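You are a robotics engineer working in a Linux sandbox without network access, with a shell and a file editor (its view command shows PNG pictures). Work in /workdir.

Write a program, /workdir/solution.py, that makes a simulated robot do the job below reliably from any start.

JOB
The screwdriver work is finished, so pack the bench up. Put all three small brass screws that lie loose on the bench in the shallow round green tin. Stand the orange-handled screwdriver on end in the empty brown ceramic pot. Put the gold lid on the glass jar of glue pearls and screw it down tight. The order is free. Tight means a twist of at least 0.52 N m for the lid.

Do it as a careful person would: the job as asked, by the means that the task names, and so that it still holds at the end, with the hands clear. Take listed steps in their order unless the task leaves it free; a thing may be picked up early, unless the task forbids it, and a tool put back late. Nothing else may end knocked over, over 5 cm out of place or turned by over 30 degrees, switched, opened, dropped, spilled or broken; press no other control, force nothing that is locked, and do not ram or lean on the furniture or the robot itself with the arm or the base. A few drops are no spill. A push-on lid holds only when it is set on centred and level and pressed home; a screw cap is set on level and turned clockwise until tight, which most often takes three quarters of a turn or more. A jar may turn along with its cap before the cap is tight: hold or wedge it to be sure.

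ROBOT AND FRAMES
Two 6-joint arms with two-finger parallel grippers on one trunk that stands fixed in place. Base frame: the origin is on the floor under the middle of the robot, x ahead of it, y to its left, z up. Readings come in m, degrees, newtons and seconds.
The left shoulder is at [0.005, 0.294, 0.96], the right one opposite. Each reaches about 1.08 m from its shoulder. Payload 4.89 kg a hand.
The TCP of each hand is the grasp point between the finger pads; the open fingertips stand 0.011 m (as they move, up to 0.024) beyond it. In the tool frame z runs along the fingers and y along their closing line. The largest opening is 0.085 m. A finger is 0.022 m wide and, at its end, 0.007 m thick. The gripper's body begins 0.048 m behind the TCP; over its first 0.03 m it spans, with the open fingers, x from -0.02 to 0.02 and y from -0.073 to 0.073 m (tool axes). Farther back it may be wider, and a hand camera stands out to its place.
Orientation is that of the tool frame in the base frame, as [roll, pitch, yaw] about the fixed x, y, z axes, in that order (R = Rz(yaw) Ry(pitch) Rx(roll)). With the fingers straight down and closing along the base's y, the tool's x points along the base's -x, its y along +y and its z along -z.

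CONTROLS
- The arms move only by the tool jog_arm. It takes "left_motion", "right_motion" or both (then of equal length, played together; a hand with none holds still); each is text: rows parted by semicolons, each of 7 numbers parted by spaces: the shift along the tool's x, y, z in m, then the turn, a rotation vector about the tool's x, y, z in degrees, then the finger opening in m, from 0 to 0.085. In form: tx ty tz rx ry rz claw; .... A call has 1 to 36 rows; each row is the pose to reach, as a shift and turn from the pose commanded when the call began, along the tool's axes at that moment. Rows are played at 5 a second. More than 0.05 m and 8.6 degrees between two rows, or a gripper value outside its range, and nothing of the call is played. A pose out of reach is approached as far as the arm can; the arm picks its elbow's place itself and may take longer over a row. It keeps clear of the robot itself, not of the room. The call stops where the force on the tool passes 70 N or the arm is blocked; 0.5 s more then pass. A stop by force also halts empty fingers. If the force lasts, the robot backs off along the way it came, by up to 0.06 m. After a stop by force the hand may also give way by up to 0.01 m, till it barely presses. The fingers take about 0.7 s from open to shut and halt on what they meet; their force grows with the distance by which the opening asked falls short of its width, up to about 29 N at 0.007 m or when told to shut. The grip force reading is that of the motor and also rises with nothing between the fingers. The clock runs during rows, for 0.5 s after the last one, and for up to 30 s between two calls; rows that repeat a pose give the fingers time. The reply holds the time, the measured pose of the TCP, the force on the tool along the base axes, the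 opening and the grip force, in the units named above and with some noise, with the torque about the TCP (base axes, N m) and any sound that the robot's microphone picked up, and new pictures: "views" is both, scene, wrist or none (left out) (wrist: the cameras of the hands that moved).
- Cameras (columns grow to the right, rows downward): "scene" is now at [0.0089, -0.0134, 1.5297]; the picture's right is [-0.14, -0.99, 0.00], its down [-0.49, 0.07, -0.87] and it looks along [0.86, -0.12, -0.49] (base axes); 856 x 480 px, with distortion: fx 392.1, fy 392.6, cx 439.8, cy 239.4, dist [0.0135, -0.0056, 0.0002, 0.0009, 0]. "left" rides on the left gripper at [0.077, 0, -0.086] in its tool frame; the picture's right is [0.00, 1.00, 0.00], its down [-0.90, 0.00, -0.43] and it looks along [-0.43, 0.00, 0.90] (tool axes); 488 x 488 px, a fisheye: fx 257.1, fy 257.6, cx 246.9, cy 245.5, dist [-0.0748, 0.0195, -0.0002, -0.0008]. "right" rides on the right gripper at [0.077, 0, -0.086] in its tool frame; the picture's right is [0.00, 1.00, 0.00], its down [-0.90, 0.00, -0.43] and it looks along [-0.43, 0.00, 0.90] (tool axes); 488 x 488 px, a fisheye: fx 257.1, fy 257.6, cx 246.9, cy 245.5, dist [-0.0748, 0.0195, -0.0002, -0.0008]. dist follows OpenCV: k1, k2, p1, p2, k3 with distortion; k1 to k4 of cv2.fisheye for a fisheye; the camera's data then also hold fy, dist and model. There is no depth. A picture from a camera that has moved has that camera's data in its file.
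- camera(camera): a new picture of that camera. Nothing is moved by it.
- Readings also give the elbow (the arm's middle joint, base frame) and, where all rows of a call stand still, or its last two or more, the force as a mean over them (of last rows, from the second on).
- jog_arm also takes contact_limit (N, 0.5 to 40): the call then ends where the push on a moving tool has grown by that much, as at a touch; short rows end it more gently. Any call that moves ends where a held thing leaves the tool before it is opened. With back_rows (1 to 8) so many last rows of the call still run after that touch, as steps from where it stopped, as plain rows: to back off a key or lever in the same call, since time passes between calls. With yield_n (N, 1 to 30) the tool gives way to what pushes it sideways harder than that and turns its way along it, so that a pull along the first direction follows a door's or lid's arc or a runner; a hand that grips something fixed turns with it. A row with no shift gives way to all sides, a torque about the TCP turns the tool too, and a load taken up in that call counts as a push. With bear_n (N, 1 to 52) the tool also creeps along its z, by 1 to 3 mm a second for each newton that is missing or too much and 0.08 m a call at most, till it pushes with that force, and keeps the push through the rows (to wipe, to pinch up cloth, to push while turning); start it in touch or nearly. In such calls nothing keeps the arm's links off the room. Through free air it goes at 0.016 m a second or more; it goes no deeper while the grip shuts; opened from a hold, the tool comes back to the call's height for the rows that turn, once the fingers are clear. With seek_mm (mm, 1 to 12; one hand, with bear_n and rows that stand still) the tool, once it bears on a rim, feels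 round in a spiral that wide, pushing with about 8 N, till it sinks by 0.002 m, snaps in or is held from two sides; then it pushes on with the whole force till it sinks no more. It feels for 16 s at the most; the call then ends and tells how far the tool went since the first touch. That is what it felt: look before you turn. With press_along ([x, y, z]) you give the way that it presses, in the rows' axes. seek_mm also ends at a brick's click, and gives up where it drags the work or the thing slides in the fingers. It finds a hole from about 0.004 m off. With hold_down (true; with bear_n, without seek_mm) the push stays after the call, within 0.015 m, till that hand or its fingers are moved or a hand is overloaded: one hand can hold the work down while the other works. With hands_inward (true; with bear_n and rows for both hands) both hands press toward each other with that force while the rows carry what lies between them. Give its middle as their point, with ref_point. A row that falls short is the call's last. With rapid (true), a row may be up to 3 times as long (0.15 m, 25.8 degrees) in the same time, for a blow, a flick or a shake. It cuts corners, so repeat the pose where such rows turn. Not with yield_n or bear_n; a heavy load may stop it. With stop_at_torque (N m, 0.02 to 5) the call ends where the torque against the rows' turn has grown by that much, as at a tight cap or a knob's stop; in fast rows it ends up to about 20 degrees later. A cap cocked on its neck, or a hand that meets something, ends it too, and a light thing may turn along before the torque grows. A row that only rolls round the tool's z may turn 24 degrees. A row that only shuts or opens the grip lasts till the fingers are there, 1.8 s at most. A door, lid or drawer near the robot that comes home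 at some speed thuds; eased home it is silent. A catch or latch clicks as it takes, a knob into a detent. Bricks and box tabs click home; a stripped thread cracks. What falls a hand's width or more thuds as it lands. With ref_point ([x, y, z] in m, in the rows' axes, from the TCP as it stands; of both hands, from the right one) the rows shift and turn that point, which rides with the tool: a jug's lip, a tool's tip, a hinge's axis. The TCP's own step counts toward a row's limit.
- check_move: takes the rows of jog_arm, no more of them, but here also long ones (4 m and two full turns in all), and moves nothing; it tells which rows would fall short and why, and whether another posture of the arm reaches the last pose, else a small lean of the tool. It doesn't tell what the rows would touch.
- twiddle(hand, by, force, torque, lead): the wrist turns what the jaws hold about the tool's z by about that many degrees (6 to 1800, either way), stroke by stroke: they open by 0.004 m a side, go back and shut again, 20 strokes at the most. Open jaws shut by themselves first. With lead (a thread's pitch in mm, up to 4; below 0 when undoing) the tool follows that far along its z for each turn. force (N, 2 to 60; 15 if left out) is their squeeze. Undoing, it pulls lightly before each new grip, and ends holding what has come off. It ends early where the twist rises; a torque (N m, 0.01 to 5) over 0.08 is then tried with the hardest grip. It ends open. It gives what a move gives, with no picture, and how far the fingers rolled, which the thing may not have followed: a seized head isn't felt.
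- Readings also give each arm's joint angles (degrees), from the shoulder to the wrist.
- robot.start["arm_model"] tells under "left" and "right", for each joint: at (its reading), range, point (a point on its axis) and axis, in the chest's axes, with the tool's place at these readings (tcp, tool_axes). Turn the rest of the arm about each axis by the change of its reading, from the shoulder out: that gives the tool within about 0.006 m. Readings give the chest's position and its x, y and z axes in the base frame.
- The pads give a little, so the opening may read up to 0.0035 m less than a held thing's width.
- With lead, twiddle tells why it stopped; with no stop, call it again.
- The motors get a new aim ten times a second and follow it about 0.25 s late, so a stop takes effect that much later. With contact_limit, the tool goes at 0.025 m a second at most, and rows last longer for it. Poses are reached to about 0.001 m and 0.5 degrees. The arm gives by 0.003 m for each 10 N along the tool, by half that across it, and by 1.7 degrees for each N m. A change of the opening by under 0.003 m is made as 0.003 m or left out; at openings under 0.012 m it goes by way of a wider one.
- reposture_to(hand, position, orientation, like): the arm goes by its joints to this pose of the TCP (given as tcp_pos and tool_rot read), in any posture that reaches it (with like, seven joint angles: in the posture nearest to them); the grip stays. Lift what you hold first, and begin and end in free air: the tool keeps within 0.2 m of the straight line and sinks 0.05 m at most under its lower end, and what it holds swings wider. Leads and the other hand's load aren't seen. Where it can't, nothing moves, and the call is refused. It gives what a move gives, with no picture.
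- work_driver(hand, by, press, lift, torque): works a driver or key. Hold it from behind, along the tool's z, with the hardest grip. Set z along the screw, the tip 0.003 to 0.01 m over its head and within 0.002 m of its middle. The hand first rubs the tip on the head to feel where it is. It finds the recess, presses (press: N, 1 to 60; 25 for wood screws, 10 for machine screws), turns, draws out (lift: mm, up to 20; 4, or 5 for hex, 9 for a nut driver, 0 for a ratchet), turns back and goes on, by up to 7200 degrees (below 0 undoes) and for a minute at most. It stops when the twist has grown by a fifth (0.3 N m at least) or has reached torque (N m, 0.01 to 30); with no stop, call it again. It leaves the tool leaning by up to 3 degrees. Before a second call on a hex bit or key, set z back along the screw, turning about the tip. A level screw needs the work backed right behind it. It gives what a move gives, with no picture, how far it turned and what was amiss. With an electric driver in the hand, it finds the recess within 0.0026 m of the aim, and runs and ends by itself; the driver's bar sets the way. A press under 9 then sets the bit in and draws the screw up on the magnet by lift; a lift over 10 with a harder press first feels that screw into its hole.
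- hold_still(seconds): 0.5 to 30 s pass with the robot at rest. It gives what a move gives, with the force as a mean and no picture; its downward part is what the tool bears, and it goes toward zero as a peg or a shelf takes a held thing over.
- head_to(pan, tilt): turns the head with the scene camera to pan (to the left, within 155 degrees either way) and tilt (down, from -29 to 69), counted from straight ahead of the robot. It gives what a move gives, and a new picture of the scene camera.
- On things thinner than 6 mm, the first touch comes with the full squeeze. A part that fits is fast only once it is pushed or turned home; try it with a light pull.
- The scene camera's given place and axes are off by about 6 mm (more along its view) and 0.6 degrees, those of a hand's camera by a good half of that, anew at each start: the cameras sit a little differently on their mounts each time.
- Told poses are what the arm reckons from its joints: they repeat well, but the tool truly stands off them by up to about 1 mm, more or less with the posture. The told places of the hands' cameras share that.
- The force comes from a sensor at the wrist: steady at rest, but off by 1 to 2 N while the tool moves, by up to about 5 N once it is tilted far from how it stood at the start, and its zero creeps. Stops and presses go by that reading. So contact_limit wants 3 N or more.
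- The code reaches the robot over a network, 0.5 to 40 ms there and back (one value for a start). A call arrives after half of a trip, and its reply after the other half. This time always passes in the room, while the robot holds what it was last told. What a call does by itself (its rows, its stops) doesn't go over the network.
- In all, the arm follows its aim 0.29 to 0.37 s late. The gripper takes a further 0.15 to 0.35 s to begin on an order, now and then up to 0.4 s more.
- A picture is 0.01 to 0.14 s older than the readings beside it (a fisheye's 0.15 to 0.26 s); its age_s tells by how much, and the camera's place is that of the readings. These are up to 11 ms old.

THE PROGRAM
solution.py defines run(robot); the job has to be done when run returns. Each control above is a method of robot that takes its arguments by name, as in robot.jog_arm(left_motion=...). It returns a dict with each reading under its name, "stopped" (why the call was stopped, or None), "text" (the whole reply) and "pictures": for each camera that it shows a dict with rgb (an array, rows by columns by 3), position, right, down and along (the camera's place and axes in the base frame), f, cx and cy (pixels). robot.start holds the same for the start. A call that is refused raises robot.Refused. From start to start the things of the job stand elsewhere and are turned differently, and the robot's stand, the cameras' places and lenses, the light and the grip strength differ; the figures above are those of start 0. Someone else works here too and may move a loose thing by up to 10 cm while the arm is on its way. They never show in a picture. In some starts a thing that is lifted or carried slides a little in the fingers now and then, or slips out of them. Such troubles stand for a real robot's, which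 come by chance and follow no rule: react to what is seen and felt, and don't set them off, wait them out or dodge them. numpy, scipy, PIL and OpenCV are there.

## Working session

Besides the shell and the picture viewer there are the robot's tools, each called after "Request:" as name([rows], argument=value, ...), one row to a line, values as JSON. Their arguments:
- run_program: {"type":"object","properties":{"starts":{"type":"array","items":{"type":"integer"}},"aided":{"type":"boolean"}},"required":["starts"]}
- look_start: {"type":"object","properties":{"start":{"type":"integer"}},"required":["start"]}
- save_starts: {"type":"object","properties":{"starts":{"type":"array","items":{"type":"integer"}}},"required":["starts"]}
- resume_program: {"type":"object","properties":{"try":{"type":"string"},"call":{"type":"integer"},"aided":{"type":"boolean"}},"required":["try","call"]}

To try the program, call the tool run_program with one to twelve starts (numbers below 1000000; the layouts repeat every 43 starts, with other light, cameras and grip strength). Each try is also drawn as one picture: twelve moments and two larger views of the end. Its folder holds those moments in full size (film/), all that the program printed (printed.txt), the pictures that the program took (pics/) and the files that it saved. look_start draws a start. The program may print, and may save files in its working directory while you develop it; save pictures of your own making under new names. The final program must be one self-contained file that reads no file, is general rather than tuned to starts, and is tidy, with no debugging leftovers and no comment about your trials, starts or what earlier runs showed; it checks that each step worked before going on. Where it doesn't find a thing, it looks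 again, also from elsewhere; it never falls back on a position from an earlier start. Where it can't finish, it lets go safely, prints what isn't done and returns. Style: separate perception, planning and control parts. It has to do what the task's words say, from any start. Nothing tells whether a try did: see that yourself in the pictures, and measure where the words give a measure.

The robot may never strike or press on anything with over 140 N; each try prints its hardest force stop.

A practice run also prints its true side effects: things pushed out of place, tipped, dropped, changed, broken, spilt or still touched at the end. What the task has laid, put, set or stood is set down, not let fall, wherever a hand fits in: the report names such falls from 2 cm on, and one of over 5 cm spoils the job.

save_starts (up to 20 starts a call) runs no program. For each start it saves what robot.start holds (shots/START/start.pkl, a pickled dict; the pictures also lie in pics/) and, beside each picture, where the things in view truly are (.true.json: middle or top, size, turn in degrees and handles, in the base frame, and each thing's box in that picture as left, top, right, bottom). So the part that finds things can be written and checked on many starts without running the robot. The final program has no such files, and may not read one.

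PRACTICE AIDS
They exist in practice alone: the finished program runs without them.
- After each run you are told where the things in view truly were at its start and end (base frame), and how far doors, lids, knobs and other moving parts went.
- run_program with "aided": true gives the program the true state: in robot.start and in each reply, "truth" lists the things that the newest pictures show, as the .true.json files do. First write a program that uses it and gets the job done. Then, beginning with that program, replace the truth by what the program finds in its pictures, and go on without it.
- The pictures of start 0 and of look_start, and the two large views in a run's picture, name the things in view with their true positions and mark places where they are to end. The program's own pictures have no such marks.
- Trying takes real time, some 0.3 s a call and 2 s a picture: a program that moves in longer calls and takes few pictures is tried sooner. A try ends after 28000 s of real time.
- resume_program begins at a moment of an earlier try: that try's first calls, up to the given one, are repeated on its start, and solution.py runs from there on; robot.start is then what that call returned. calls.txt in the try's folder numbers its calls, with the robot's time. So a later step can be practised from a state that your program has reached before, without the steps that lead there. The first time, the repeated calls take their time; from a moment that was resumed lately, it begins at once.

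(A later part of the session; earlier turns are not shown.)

View /workdir/dev/m0.png

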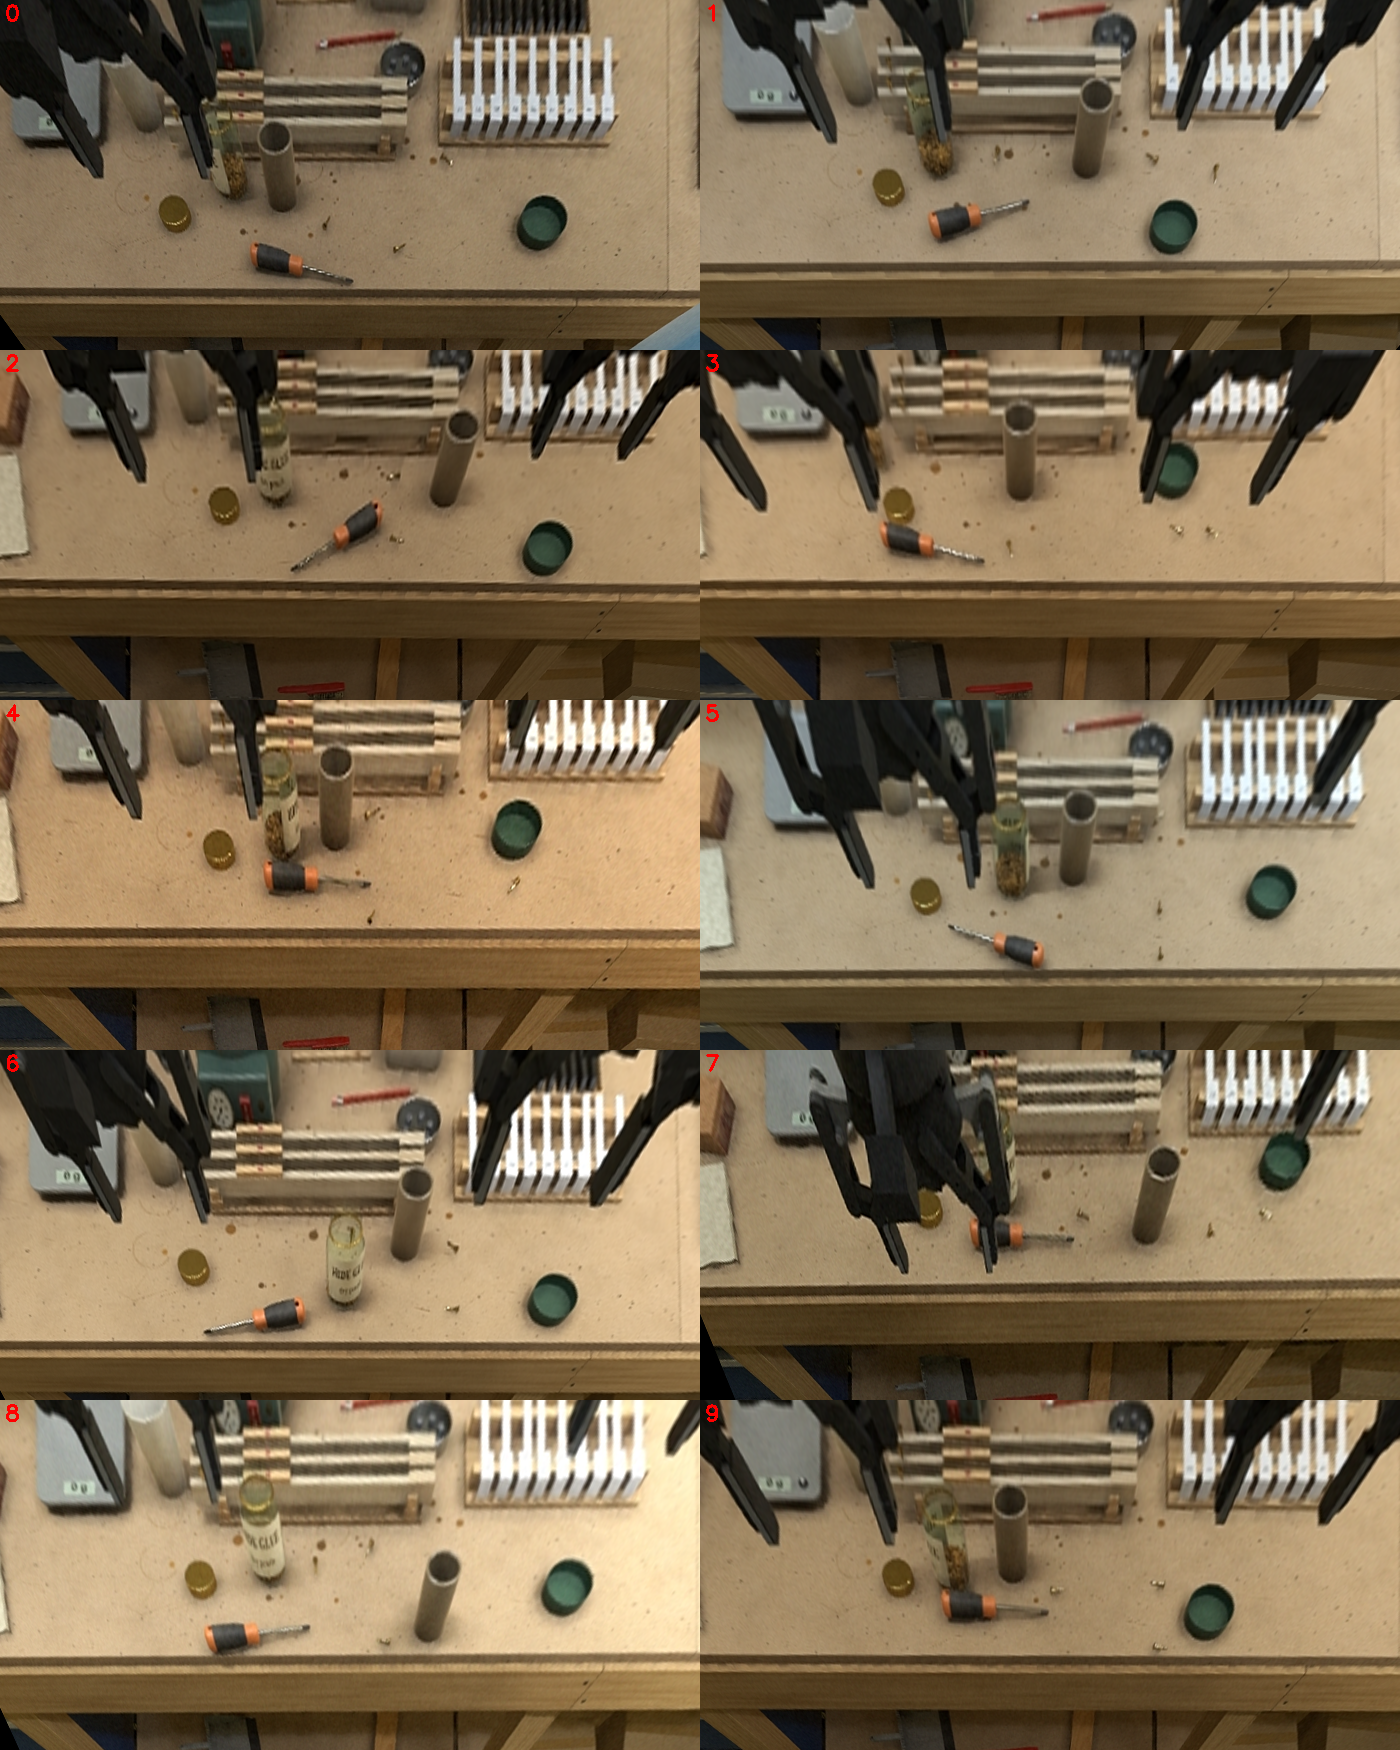

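View /workdir/dev/m1.png

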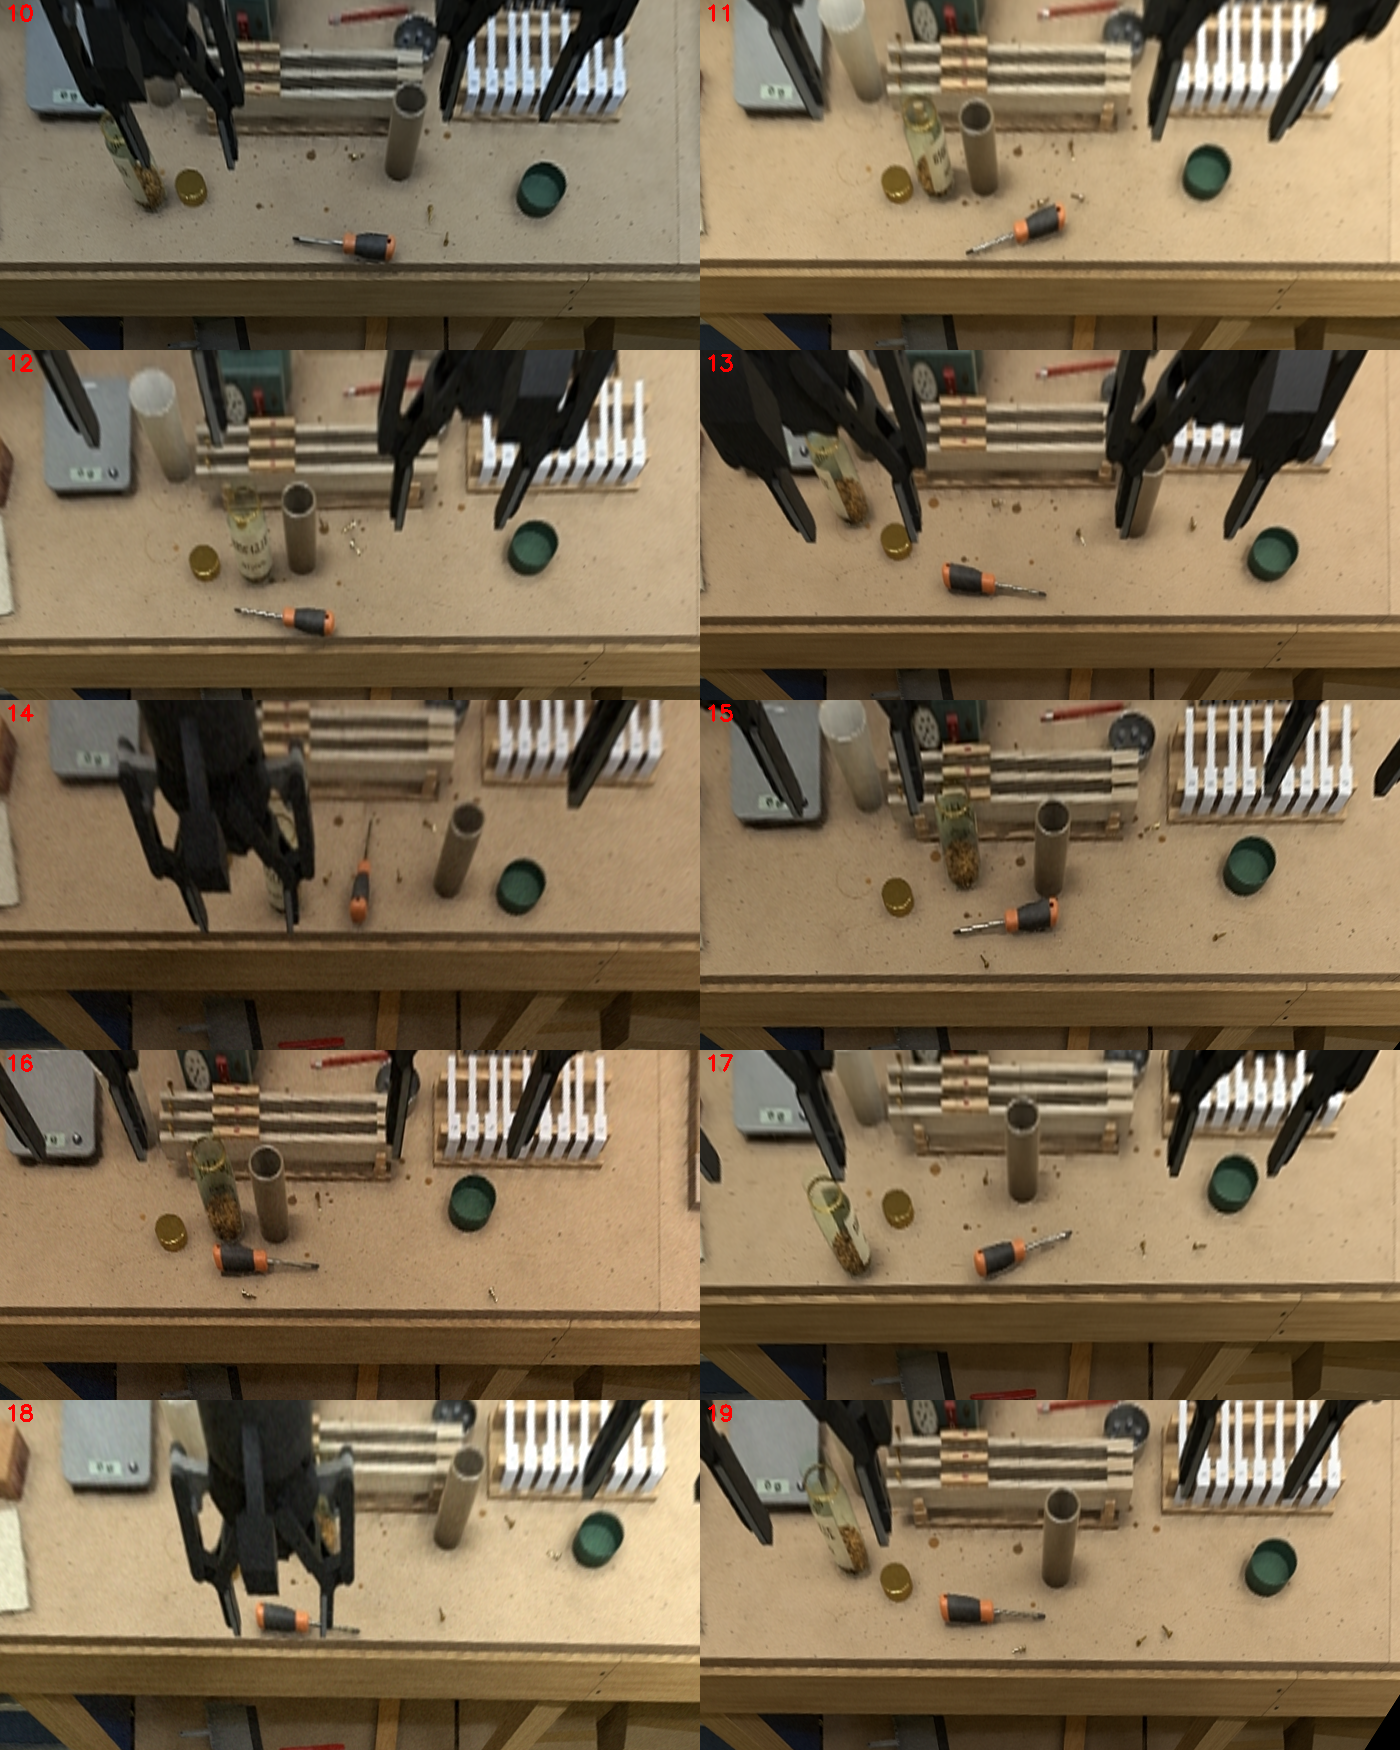

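View /workdir/dev/m2.png

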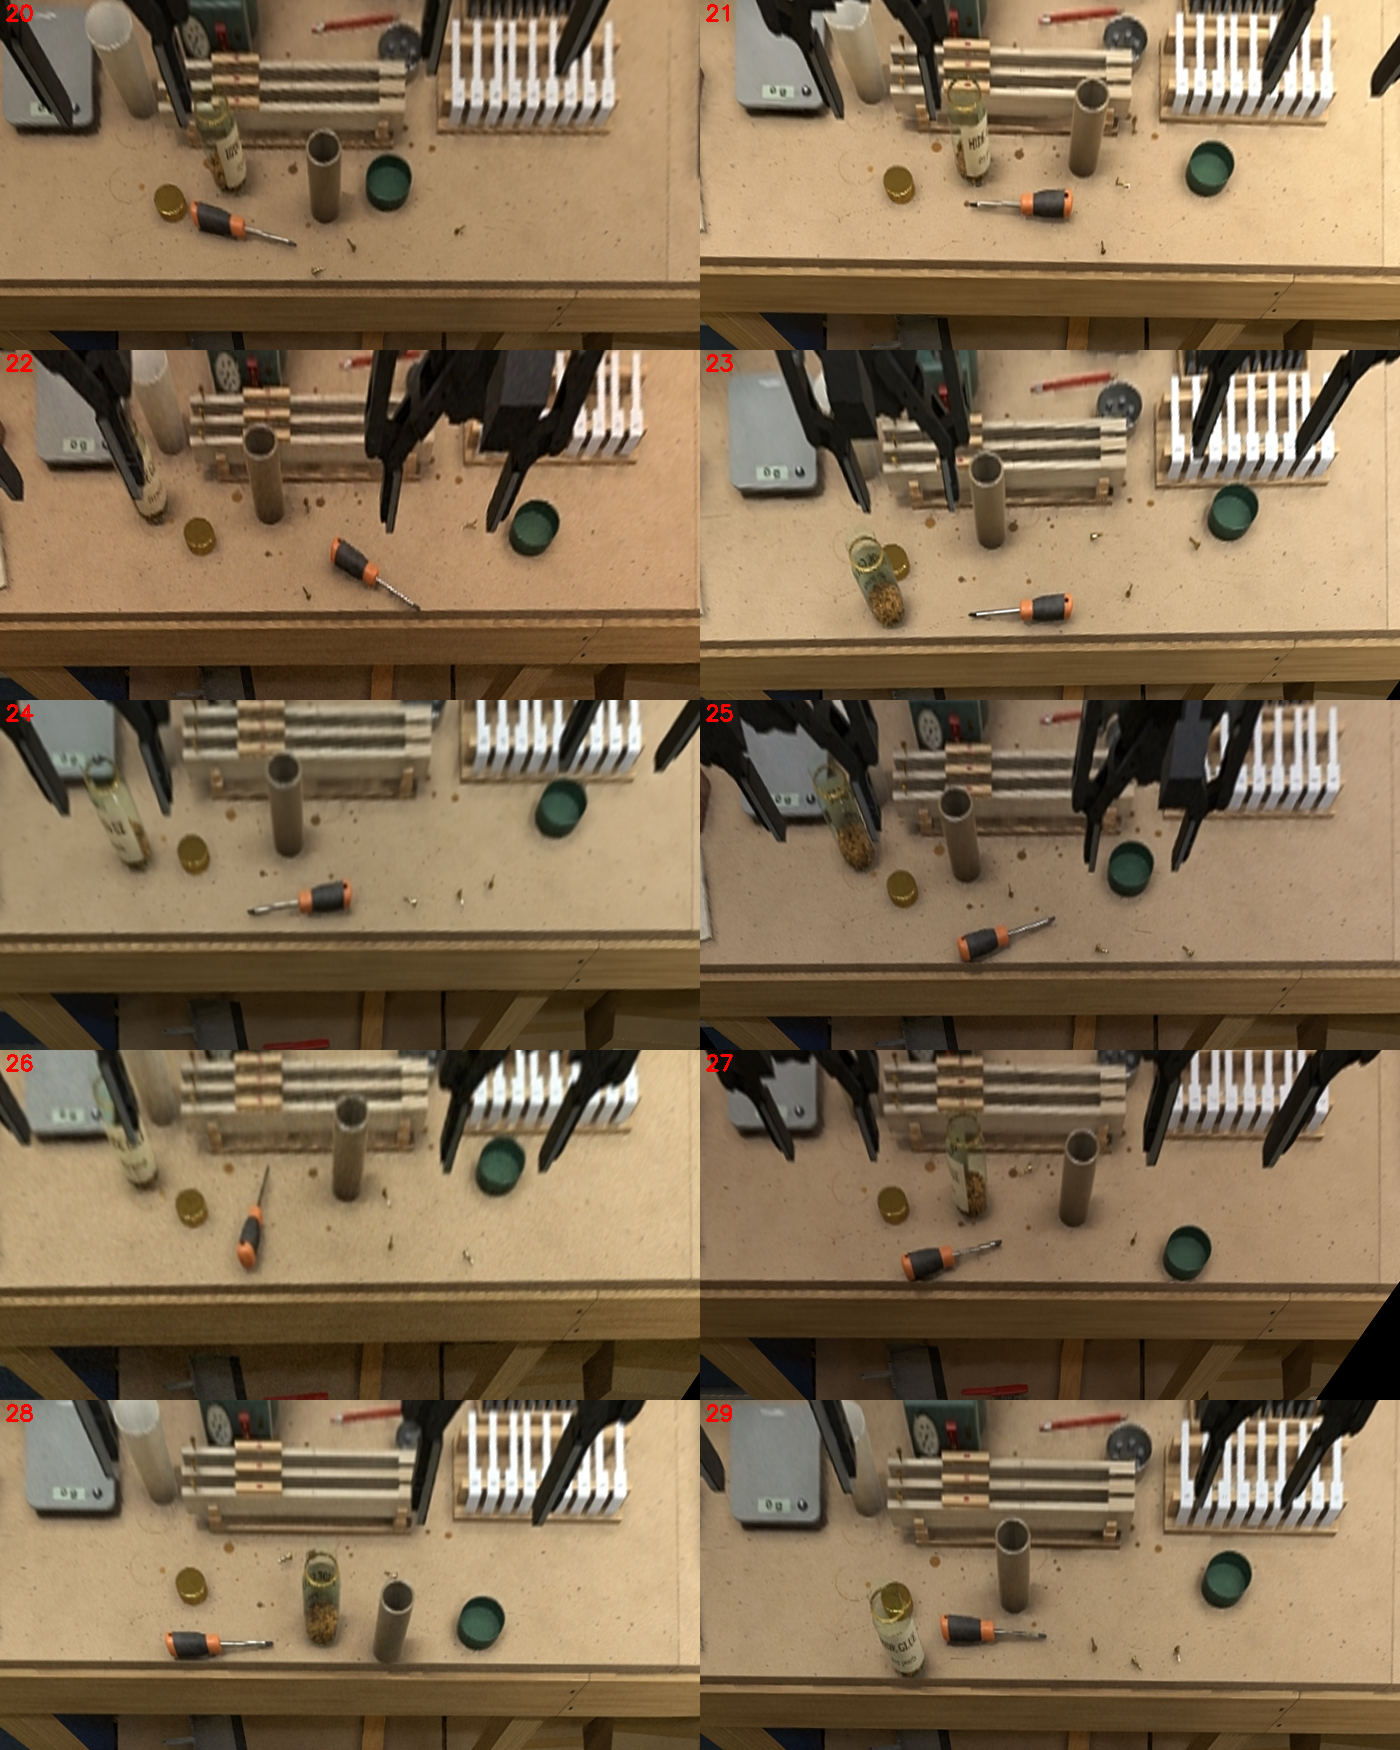

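```bash
cd /workdir; mkdir -p src; cat > dev/core.py <<'E'
import math, time, pickle, json
import numpy as np, cv2
from scipy.spatial.transform import Rotation as Rot
UP=np.array([0,0,1.0])
def unit(v): v=np.asarray(v,float); return v/np.linalg.norm(v)
def rpy(a): return Rot.from_euler('xyz',a,degrees=True).as_matrix()
def turn(axis,deg): return Rot.from_rotvec(unit(axis)*math.radians(deg)).as_matrix()
def wrap(a): return (a+180)%360-180
def tool_frame(heading, lean=0.0, roll=0.0):
    """camera on the side opposite to heading; lean tips the fingers toward heading"""
    return turn(UP,heading)@turn([0,1,0],-lean)@turn([1,0,0],roll)@np.diag([-1.,1,-1])
class Kin:
    def __init__(s,start,hand):
        m=start['arm_model'][hand]; idx=[0,1,3,4,5,6]
        pt=np.array(m['point'])[idx]+np.array(start['chest position']); ax=np.array(m['axis'])[idx]
        s.side=1 if hand=='left' else -1
        s.base=pt[0]; n=ax[1]
        flat=lambda v: np.linalg.norm(v-n*(v@n))
        s.upper=flat(pt[2]-pt[1]); s.fore=flat(pt[3]-pt[2])
        s.off=(pt[4]-pt[0])@n
        tcp=np.array(m['tcp'])+np.array(start['chest position'])
        s.link=abs((tcp-pt[4])@ax[4]); s.tool=abs((tcp-pt[4])@ax[5])
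        s.range=np.array(m['range'])[idx]
    def fk(s,q):
        r=np.radians(q); h=-s.side*r[0]
        u=np.array([math.cos(h),math.sin(h),0]); n=np.array([-u[1],u[0],0])
        el=s.base+s.upper*(u*math.sin(r[1])+UP*math.cos(r[1]))
        w1=el+s.fore*(u*math.sin(r[1]+r[2])+UP*math.cos(r[1]+r[2]))
        f=r[1]+r[2]-r[3]
        a=u*math.cos(f)-UP*math.sin(f); d=-u*math.sin(f)-UP*math.cos(f)
        w2=w1+s.off*n; w3=w2+s.link*a
        z=d*math.sin(r[4])-s.side*n*math.cos(r[4])
        t=-s.side*r[5]; b=np.cross(z,-a)
        x=-a*math.cos(t)+b*math.sin(t)
        return w3+s.tool*z, np.column_stack([x,np.cross(z,x),z]), (el,w1,w2,w3,n)
    def ik(s,p,R,flip=1):
        z=R[:,2]; w3=p-s.tool*z-s.base
        rho=math.hypot(w3[0],w3[1])
        if rho<=abs(s.off): return None
        h=math.atan2(w3[1],w3[0])-math.asin(s.off/rho)
        u=np.array([math.cos(h),math.sin(h),0]); n=np.array([-u[1],u[0],0])
        q5=flip*math.acos(np.clip(-s.side*(z@n),-1,1))
        f=math.atan2(-flip*(z@u),-flip*z[2])
        a=u*math.cos(f)-UP*math.sin(f)
        w=w3-s.link*a; wu,wz=w@u,w[2]
        c=(wu*wu+wz*wz-s.upper**2-s.fore**2)/(2*s.upper*s.fore)
        if abs(c)>1: return None
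        q3=math.acos(c); q2=math.atan2(wu,wz)-math.atan2(s.fore*math.sin(q3),s.upper+s.fore*c)
        t=math.atan2(R[:,0]@np.cross(z,-a),-R[:,0]@a)
        q=np.degrees([-s.side*h,q2,q3,q2+q3-f,q5,-s.side*t])
        mid=s.range.mean(1); q=mid+wrap(q-mid)
        return q
def project(p,P):
    P=np.asarray(P,float)-p['position']
    a=P@p['right'];b=P@p['down'];c=P@p['along'];k=p['dist']
    if p['model']=='fisheye':
        r=np.hypot(a,b)+1e-12; t=np.arctan2(r,c); t2=t*t
        d=t*(1+t2*(k[0]+t2*(k[1]+t2*(k[2]+t2*k[3]))))/r
        u,v=a*d,b*d
    else:
        x=a/c;y=b/c;r2=x*x+y*y
        d=1+k[0]*r2+k[1]*r2*r2+k[4]*r2**3
        u=x*d+2*k[2]*x*y+k[3]*(r2+2*x*x); v=y*d+k[2]*(r2+2*y*y)+2*k[3]*x*y
    return np.stack([u*p['f']+p['cx'],v*p['fy']+p['cy']],-1)
class Dev:
    def __init__(s,robot):
        s.r=robot; s.last=robot.start; s.log=[]
        s.kin={h:Kin(robot.start,h) for h in('left','right')} if 'arm_model' in robot.start else pickle.load(open('/workdir/dev/kin.pkl','rb'))
        s.w={h:robot.start[h+'_width'] for h in ('left','right')}
        s.w={h:min(.085,v) for h,v in s.w.items()}
    def pose(s,h): return np.array(s.last[h+'_tcp_pos']), rpy(s.last[h+'_tool_rot'])
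    def q(s,h): return np.array(s.last[h+'_joint angles'])[[0,1,3,4,5,6]]
    def call(s,name,**k):
        r=getattr(s.r,name)(**k)
        if 'left_tcp_pos' in r or 'right_tcp_pos' in r: s.last={**s.last,**r}
        if r.get('stopped'): print('STOP',name,r['stopped'])
        if r.get('pictures'): s.log.append(r)
        return r
    def play(s,h,poses,w=None,**k):
        if w is not None: s.w[h]=w
        views=k.pop('views','none')
        for i in range(0,len(poses),36):
            p0,R0=s.pose(h); rows=[]
            for p,R in poses[i:i+36]:
                rows.append(' '.join('%.5f'%v for v in [*(R0.T@(p-p0)),*np.degrees(Rot.from_matrix(R0.T@R).as_rotvec()),s.w[h]]))
            r=s.call('jog_arm',**{h+'_motion':';'.join(rows)},views=views if i+36>=len(poses) else 'none',**k)
            if r['stopped']: break
        return r
    def line(s,h,p,R=None,w=None,step=0.035,hold=1,**k):
        p0,R0=s.pose(h); R=R0 if R is None else R; p=np.array(p,float)
        rv=Rot.from_matrix(R0.T@R).as_rotvec()
        n=max(1,math.ceil(np.linalg.norm(p-p0)/step),math.ceil(np.degrees(np.linalg.norm(rv))/7))
        poses=[(p0+(p-p0)*t,R0@Rot.from_rotvec(rv*t).as_matrix()) for t in np.arange(1,n+1)/n]
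        return s.play(h,poses+[poses[-1]]*hold,w,**k)
    def joint(s,h,p,R,w=None,**k):
        K=s.kin[h]; q0=s.q(h); q1=K.ik(np.array(p,float),R,np.sign(q0[4]))
        assert q1 is not None,'no ik'
        n=2
        while True:
            poses=[K.fk(q0+(q1-q0)*t)[:2] for t in np.arange(0,n+1)/n]
            if all(np.linalg.norm(a[0]-b[0])<0.04 and np.degrees(Rot.from_matrix(a[1].T@b[1]).magnitude())<7.5 for a,b in zip(poses,poses[1:])): break
            n+=1
        return s.play(h,poses[1:]+[poses[-1]],w,**k)
    def save(s,name='log.pkl'): pickle.dump(s.log,open(name,'wb'))
E
python3 - <<'E'
import sys; sys.path.insert(0,'/workdir/dev')
from core import *
for i in [0,1,7,18]:
    s=pickle.load(open(f'/workdir/shots/{i}/start.pkl','rb'))
    for h in ('left','right'):
        K=Kin(s,h); q=np.array(s['arm_model'][h]['at'])[[0,1,3,4,5,6]]
        p,R,_=K.fk(q)
        print(h,np.round([K.upper,K.fore,K.off,K.link,K.tool],4),np.round(p-s[h+'_tcp_pos'],4),np.round(Rot.from_matrix(R.T@rpy(s[h+'_tool_rot'])).as_rotvec(degrees=True),2), np.round(K.ik(p,R)-q,4))
        # compare with product of exponentials
        m=s['arm_model'][h]
        for t in range(3):
            dq=np.random.uniform(-60,60,6); P=np.array(m['tcp']); RR=np.array(m['tool_axes']).T
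            for j,d in reversed(list(zip([0,1,3,4,5,6],dq))):
                T=turn(m['axis'][j],d); P=T@(P-m['point'][j])+m['point'][j]; RR=T@RR
            p,R,_=K.fk(q+dq)
            assert np.linalg.norm(p-P-s['chest position'])<1e-3 and np.abs(R-RR).max()<3e-3,(p,P,R,RR)
    pickle.dump({h:Kin(s,h) for h in ('left','right')},open('/workdir/dev/kin.pkl','wb'))
for i in range(0,30,5):
    s=pickle.load(open(f'/workdir/shots/{i}/start.pkl','rb'))
    for c in ('left','right','scene'):
        p=s['pictures'][c]; print(i,c,p['f'],p['fy'],p['cx'],p['cy'],p['dist'],p['rgb'].shape)
E
```

```text
left [ 0.425   0.392  -0.134   0.1001  0.2421] [-0.      0.0001  0.    ] [-0.01 -0.03 -0.02] [-0. -0. -0. -0.  0.  0.]
right [0.425  0.392  0.134  0.1001 0.2421] [ 0.0003 -0.0002 -0.0001] [-0.04 -0.01 -0.02] [-0.  0. -0. -0. -0. -0.]
left [ 0.425   0.3919 -0.134   0.1     0.2421] [0.     0.     0.0002] [-0.   -0.01  0.02] [-0. -0.  0.  0.  0.  0.]
right [0.425 0.392 0.134 0.1   0.242] [0.0001 0.0002 0.0001] [-0.01  0.02 -0.04] [-0.  0. -0.  0. -0.  0.]
left [ 0.425  0.392 -0.134  0.1    0.242] [ 0.0001 -0.0001  0.0003] [ 0.04 -0.04  0.02] [ 0. -0. -0.  0.  0. -0.]
right [0.425 0.392 0.134 0.1   0.242] [-0.0002  0.0001  0.0002] [0.04 0.   0.05] [ 0.  0. -0.  0.  0.  0.]
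left [ 0.425  0.392 -0.134  0.1    0.242] [-0.     -0.     -0.0001] [-0.03 -0.03 -0.01] [ 0. -0.  0.  0.  0.  0.]
right [0.425  0.392  0.134  0.1    0.2421] [ 0.0001  0.0002 -0.    ] [-0.04 -0.02 -0.03] [ 0. -0.  0.  0.  0.  0.]
0 left 257.1 257.6 246.9 245.5 [-0.0748  0.0195 -0.0002 -0.0008] (488, 488, 3)
0 right 257.1 257.6 246.9 245.5 [-0.0748  0.0195 -0.0002 -0.0008] (488, 488, 3)
0 scene 392.1 392.6 439.8 239.4 [ 0.0135 -0.0056  0.0002  0.0009  0.    ] (480, 856, 3)
5 left 257.1 257.6 246.9 245.5 [-0.0748  0.0195 -0.0002 -0.0008] (488, 488, 3)
5 right 257.1 257.6 246.9 245.5 [-0.0748  0.0195 -0.0002 -0.0008] (488, 488, 3)
5 scene 344.6 345.0 439.8 239.4 [ 0.0135 -0.0056  0.0002  0.0009  0.    ] (480, 856, 3)
10 left 257.1 257.6 246.9 245.5 [-0.0748  0.0195 -0.0002 -0.0008] (488, 488, 3)
10 right 257.1 257.6 246.9 245.5 [-0.0748  0.0195 -0.0002 -0.0008] (488, 488, 3)
10 scene 330.7 331.2 439.8 239.4 [ 0.0135 -0.0056  0.0002  0.0009  0.    ] (480, 856, 3)
15 left 257.1 257.6 246.9 245.5 [-0.0748  0.0195 -0.0002 -0.0008] (488, 488, 3)
15 right 257.1 257.6 246.9 245.5 [-0.0748  0.0195 -0.0002 -0.0008] (488, 488, 3)
15 scene 340.1 340.5 439.8 239.4 [ 0.0135 -0.0056  0.0002  0.0009  0.    ] (480, 856, 3)
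20 left 257.1 257.6 246.9 245.5 [-0.0748  0.0195 -0.0002 -0.0008] (488, 488, 3)
20 right 257.1 257.6 246.9 245.5 [-0.0748  0.0195 -0.0002 -0.0008] (488, 488, 3)
20 scene 319.4 319.8 439.8 239.4 [ 0.0135 -0.0056  0.0002  0.0009  0.    ] (480, 856, 3)
25 left 257.1 257.6 246.9 245.5 [-0.0748  0.0195 -0.0002 -0.0008] (488, 488, 3)
25 right 257.1 257.6 246.9 245.5 [-0.0748  0.0195 -0.0002 -0.0008] (488, 488, 3)
25 scene 373.3 373.8 439.8 239.4 [ 0.0135 -0.0056  0.0002  0.0009  0.    ] (480, 856, 3)
```

```bash
cd /workdir; cat > dev/e1.py <<'E'
def run(robot):
    d=Dev(robot)
    T={}
    d.joint('left',[0.42,0.62,1.25],tool_frame(0))
    d.joint('right',[0.42,-0.62,1.25],tool_frame(0))
    r=d.call('head_to',pan=-5,tilt=40)
    print(r.keys()); print(r['text']); print(r.get('truth'))
    for y in (0.3,0.15,0.0):
        r=d.joint('left',[0.74,y,1.16],tool_frame(0),views='wrist')
    print(r['text'])
    r=d.joint('left',[0.72,0.15,1.16],tool_frame(150,-22),views='both')
    r=d.joint('left',[0.72,0.25,1.07],tool_frame(0),views='both')
    # gripper seen from the other hand
    d.joint('left',[0.55,0.05,1.2],tool_frame(0))
    for hd,w in ((0,0.085),(90,0.085),(90,0.06),(90,0.03),(90,0.0)):
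        d.joint('left',[0.55,0.05,1.2],tool_frame(hd),w=w)
        if hd==0: d.joint('right',[0.5,-0.2,1.22],tool_frame(60,70))
        r=d.call('hold_still',seconds=1)
        d.call('camera',camera='right'); 
        print(hd,w,r['left_width'],r['left_grip_force'])
    d.call('camera',camera='left')
    d.save()
E
cat dev/core.py dev/e1.py > solution.py
```

```text
(no output)
```

Request:
run_program(starts=[0], aided=true)

```text
start 0: the program crashed; ended at 12 s after 5 calls; force stops 0; side effects: none; picture: runs/003_start0/film.png
truly, at the start (base frame, m): spare capstan middle [0.835, -0.237, 0.94], turned 62.0 degrees; green tin middle [0.701, -0.42, 0.945], turned 171.0 degrees; spare capstan middle [0.661, -0.144, 0.94], turned 124.0 degrees; spare capstan middle [0.71, 0.0, 0.94], turned 156.0 degrees; cross screwdriver middle [0.612, 0.047, 0.95], turned -102.0 degrees; brush jar middle [0.76, 0.089, 0.977], turned 14.0 degrees; jar of glue pearls middle [0.784, 0.188, 0.989], turned -172.0 degrees; green tape strip middle [0.628, -0.897, 0.99], turned -90.0 degrees
truly, at the end (base frame, m): spare capstan middle [0.835, -0.237, 0.94], turned 62.0 degrees; green tin middle [0.701, -0.42, 0.945], turned 171.0 degrees; spare capstan middle [0.661, -0.144, 0.94], turned 124.0 degrees; spare capstan middle [0.71, 0.0, 0.94], turned 156.0 degrees; cross screwdriver middle [0.612, 0.047, 0.95], turned -102.0 degrees; brush jar middle [0.76, 0.089, 0.977], turned 14.0 degrees; jar of glue pearls middle [0.784, 0.188, 0.989], turned -172.0 degrees; loose bare key middle [0.855, 0.077, 0.973], turned -90.0 degrees; loose bare key middle [0.888, 0.077, 0.973], turned -90.0 degrees; lid middle [0.72, 0.3, 0.942], turned -90.0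 degrees; key cradle middle [0.888, 0.065, 0.951], turned -90.0 degrees; loose bare key middle [0.921, 0.077, 0.973], turned -90.0 degrees; glue pot switch middle [0.964, 0.183, 0.982], turned to -14.0 degrees (shut -14.0, open 14.0); mixing cup middle [0.92, 0.36, 0.978], turned -90.0 degrees; electric glue pot middle [1.057, 0.2, 0.997], turned -90.0 degrees; glue pot liner middle [1.075, 0.2, 1.056], turned -90.0 degrees
truly, parts that move: kitchen scale tare button slides from 0 (shut) to 2 (open) mm: -0 at the start, -0 to -0 on the way, -0 at the end; glue pot switch turns from -14 (shut) to 14 (open) degrees: -14 at the start, -14 to -14 on the way, -14 at the end
', 'right_joint angles', 'right_elbow', 'chest position', 'chest axes', 'head pan, tilt', 'truth', 'pictures'])
time: 6.1
left_tcp_pos: [0.4202, 0.62, 1.2497]
left_tool_rot: [180.0, 0.0, -180.0]
left_contact_force: [0.7, 0.2, -0.3]
left_torque: [-0.01, 0.11, 0.0]
left_width: 0.0851
left_grip_force: 0.0
left_joint angles: [-48.0, -11.5, 0.0, 84.4, 72.8, 90.0, -48.1]
left_elbow: [0.0081, 0.3521, 1.3762]
right_tcp_pos: [0.4199, -0.6201, 1.2492]
right_tool_rot: [-180.0, 0.0, -179.9]
right_contact_force: [-0.4, 0.1, -0.2]
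right_torque: [-0.04, -0.06, -0.02]
right_width: 0.0851
right_grip_force: 0.0
right_joint angles: [-48.0, -11.6, 0.0, 84.6, 73.0, 90.0, -48.1]
right_elbow: [0.008, -0.352, 1.3758]
chest position: [0.0, -0.0, 0.9601]
chest axes: [[1.0, 0.0, 0.0], [0.0, 1.0, 0.0], [0.0, 0.0, 1.0]]
head pan, tilt: [-5.0, 39.9]
[{'name': 'spare capstan', 'centre': [0.835, -0.237, 0.94], 'size': [0.029, 0.01, 0.011], 'yaw': 62.0, 'tilt': 0, 'foot_top_z': [0.935, 0.946]}, {'name': 'green tin', 'centre': [0.701, -0.42, 0.945], 'size': [0.088, 0.088, 0.02], 'yaw': 171.0, 'tilt': 0, 'foot_top_z': [0.935, 0.955]}, {'name': 'spare capstan', 'centre': [0.661, -0.144, 0.94], 'size': [0.029, 0.01, 0.011], 'yaw': 124.0, 'tilt': 0, 'foot_top_z': [0.935, 0.946]}, {'name': 'spare capstan', 'centre': [0.71, 0.0, 0.94], 'size': [0.029, 0.01, 0.011], 'yaw': 156.0, 'tilt': 0, 'foot_top_z': [0.935, 0.946]}, {'name': 'cross screwdriver', 'centre': [0.612, 0.047, 0.95], 'size': [0.204, 0.034, 0.031], 'yaw': -102.0, 'tilt': 0, 'foot_top_z': [0.935, 0.966], 'handles': [[0.624, 0.102, 0.95]]}, {'name': 'brush jar', 'centre': [0.76, 0.089, 0.977], 'size': [0.06, 0.06, 0.085], 'yaw': 14.0, 'tilt': 0, 'foot_top_z': [0.935, 1.02]}, {'name': 'jar of glue pearls', 'centre': [0.784, 0.188, 0.989], 'size': [0.068, 0.068, 0.108], 'yaw': -172.0, 'tilt': 0, 'foot_top_z': [0.935, 1.043]}, {'name': 'green tape strip', 'centre': [0.628, -0.897, 0.99], 'size': [0.021, 0.037, 0.0], 'yaw': -90.0, 'tilt': 0, 'foot_top_z': [0.99, 0.99]}]
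Traceback (most recent call last):
  File "solution.py", line 113, in run
    r=d.joint('left',[0.74,y,1.16],tool_frame(0),views='wrist')
  File "solution.py", line 97, in joint
    assert q1 is not None,'no ik'
           ^^^^^^^^^^^^^^
AssertionError: no ik
```

```bash
cd /workdir; cat > dev/e1.py <<'E'
def run(robot):
    d=Dev(robot)
    T={}
    d.joint('left',[0.42,0.62,1.25],tool_frame(0))
    d.joint('right',[0.42,-0.62,1.25],tool_frame(0))
    r=d.call('head_to',pan=-5,tilt=40)
    for y in (0.3,0.1):
        r=d.joint('left',[0.72,y,1.14],tool_frame(0),views='wrist')
    r=d.joint('left',[0.68,0.15,1.16],tool_frame(150,-22),views='both')
    r=d.joint('left',[0.72,0.25,1.08],tool_frame(0),views='both')
    # gripper seen from the other hand
    d.joint('left',[0.55,0.05,1.2],tool_frame(0))
    for hd,w in ((0,0.085),(90,0.085),(90,0.06),(90,0.03),(90,0.0)):
        d.joint('left',[0.55,0.05,1.2],tool_frame(hd),w=w)
        if hd==0: d.joint('right',[0.5,-0.14,1.22],tool_frame(70,80))
        r=d.call('hold_still',seconds=1)
        d.call('camera',camera='right'); 
        print(hd,w,r['left_width'],r['left_grip_force'])
    d.call('camera',camera='left')
    d.save()
E
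cat dev/core.py dev/e1.py > solution.py; cd dev; python3 -c "
from core import *
K=pickle.load(open('kin.pkl','rb'))
print(K['left'].ik(np.array([0.72,0.1,1.14]),tool_frame(0)),K['left'].ik(np.array([0.68,0.15,1.16]),tool_frame(150,-22)),K['right'].ik(np.array([0.5,-0.14,1.22]),tool_frame(70,80)))"
```

```text
[15.34894498 33.63347428 46.31323628 79.94671056 90.         15.34894498] [  9.33355797  11.71845907  82.20720167 114.63363159  82.40275421
 160.72357663] [-12.80620478 -13.32020303 128.89786873 150.95968363  12.29730042
 -53.98778479]
```

Request:
run_program(starts=[0], aided=true)

```text
start 0: the program ran to its end; ended at 46 s after 25 calls; force stops 0; side effects: none; picture: runs/004_start0/film.png
truly, at the start (base frame, m): spare capstan middle [0.835, -0.237, 0.94], turned 62.0 degrees; green tin middle [0.701, -0.42, 0.945], turned 171.0 degrees; spare capstan middle [0.661, -0.144, 0.94], turned 124.0 degrees; spare capstan middle [0.71, 0.0, 0.94], turned 156.0 degrees; cross screwdriver middle [0.612, 0.047, 0.95], turned -102.0 degrees; brush jar middle [0.76, 0.089, 0.977], turned 14.0 degrees; jar of glue pearls middle [0.784, 0.188, 0.989], turned -172.0 degrees; green tape strip middle [0.628, -0.897, 0.99], turned -90.0 degrees
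truly, at the end (base frame, m): spare capstan middle [0.835, -0.237, 0.94], turned 62.0 degrees; green tin middle [0.701, -0.42, 0.945], turned 171.0 degrees; spare capstan middle [0.661, -0.144, 0.94], turned 124.0 degrees; spare capstan middle [0.71, 0.0, 0.94], turned 156.0 degrees; cross screwdriver middle [0.612, 0.047, 0.95], turned -102.0 degrees; brush jar middle [0.76, 0.089, 0.977], turned 14.0 degrees; jar of glue pearls middle [0.784, 0.188, 0.989], turned -172.0 degrees; loose bare key middle [0.855, 0.077, 0.973], turned -90.0 degrees; lid middle [0.72, 0.3, 0.942], turned -90.0 degrees; loose bare key middle [0.888, 0.077, 0.973], turned -90.0 degrees; key cradle middle [0.888, 0.065, 0.951], turned -90.0 degrees; loose bare key middle [0.921, 0.077, 0.973], turned -90.0 degrees
truly, parts that move: kitchen scale tare button slides from 0 (shut) to 2 (open) mm: -0 at the start, -0 to -0 on the way, -0 at the end; glue pot switch turns from -14 (shut) to 14 (open) degrees: -14 at the start, -14 to -14 on the way, -14 at the end
0 0.085 0.0851 0.1
90 0.085 0.0851 0.2
90 0.06 0.0605 0.1
90 0.03 0.0304 0.0
90 0.0 0.0 20.7
```

```bash
cd /workdir; ls -R runs/004_start0 | head -70; cat runs/004_start0/calls.txt | cut -c1-150; cat > dev/mont.py <<'E'
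import sys,cv2,numpy as np
out,cols,scale=sys.argv[1],int(sys.argv[2]),float(sys.argv[3])
ims=[cv2.imread(f) for f in sys.argv[4:]]
ims=[cv2.resize(i,None,fx=scale,fy=scale,interpolation=cv2.INTER_CUBIC if scale>1 else cv2.INTER_AREA) for i in ims]
H=max(i.shape[0] for i in ims);W=max(i.shape[1] for i in ims)
rows=(len(ims)+cols-1)//cols
M=np.zeros((rows*H,cols*W,3),'u1')
for k,(i,f) in enumerate(zip(ims,sys.argv[4:])):
    cv2.putText(i,f.split('/')[-1][:-4],(3,14),0,0.45,(0,255,255),1)
    M[k//cols*H:k//cols*H+i.shape[0],k%cols*W:k%cols*W+i.shape[1]]=i
cv2.imwrite(out,M)
E
```

```text
runs/004_start0:
calls.txt
film
film.png
log.pkl
pics
printed.txt
solution.py

runs/004_start0/film:
00_0s.png
01_6s.png
02_6s.png
03_12s.png
04_18s.png
05_23s.png
06_23s.png
07_31s.png
08_36s.png
09_42s.png
10_42s.png
11_46s.png

runs/004_start0/pics:
000_left.json
000_left.png
000_right.json
000_right.png
000_scene.json
000_scene.png
003_scene.json
003_scene.png
004_left.json
004_left.png
005_left.json
005_left.png
007_left.json
007_left.png
007_scene.json
007_scene.png
008_left.json
008_left.png
008_scene.json
008_scene.png
014_right.json
014_right.png
018_right.json
018_right.png
021_right.json
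021_right.png
025_right.json
025_right.png
028_right.json
028_right.png
029_left.json
029_left.png
1 3.7 s jog_arm
2 5.0 s jog_arm
3 6.1 s head_to
4 10.2 s jog_arm
5 12.3 s jog_arm
6 17.5 s jog_arm
7 22.7 s jog_arm
8 25.3 s jog_arm
9 26.6 s jog_arm
10 30.9 s jog_arm
11 32.4 s hold_still
12 32.4 s camera
13 36.0 s jog_arm
14 37.5 s hold_still
15 37.5 s camera
16 38.9 s jog_arm
17 40.4 s hold_still
18 40.4 s camera
19 41.7 s jog_arm
20 43.3 s hold_still
21 43.3 s camera
22 44.6 s jog_arm
23 46.2 s hold_still
24 46.2 s camera
25 46.2 s camera
```

```bash
cd /workdir; P=runs/004_start0/pics; python3 dev/mont.py dev/v.png 2 1.6 $P/004_left.png $P/005_left.png $P/007_left.png $P/008_left.png;  python3 dev/mont.py dev/v2.png 3 1.1 $P/014_right.png $P/018_right.png $P/021_right.png $P/025_right.png $P/028_right.png $P/029_left.png
```

```text
(no output)
```

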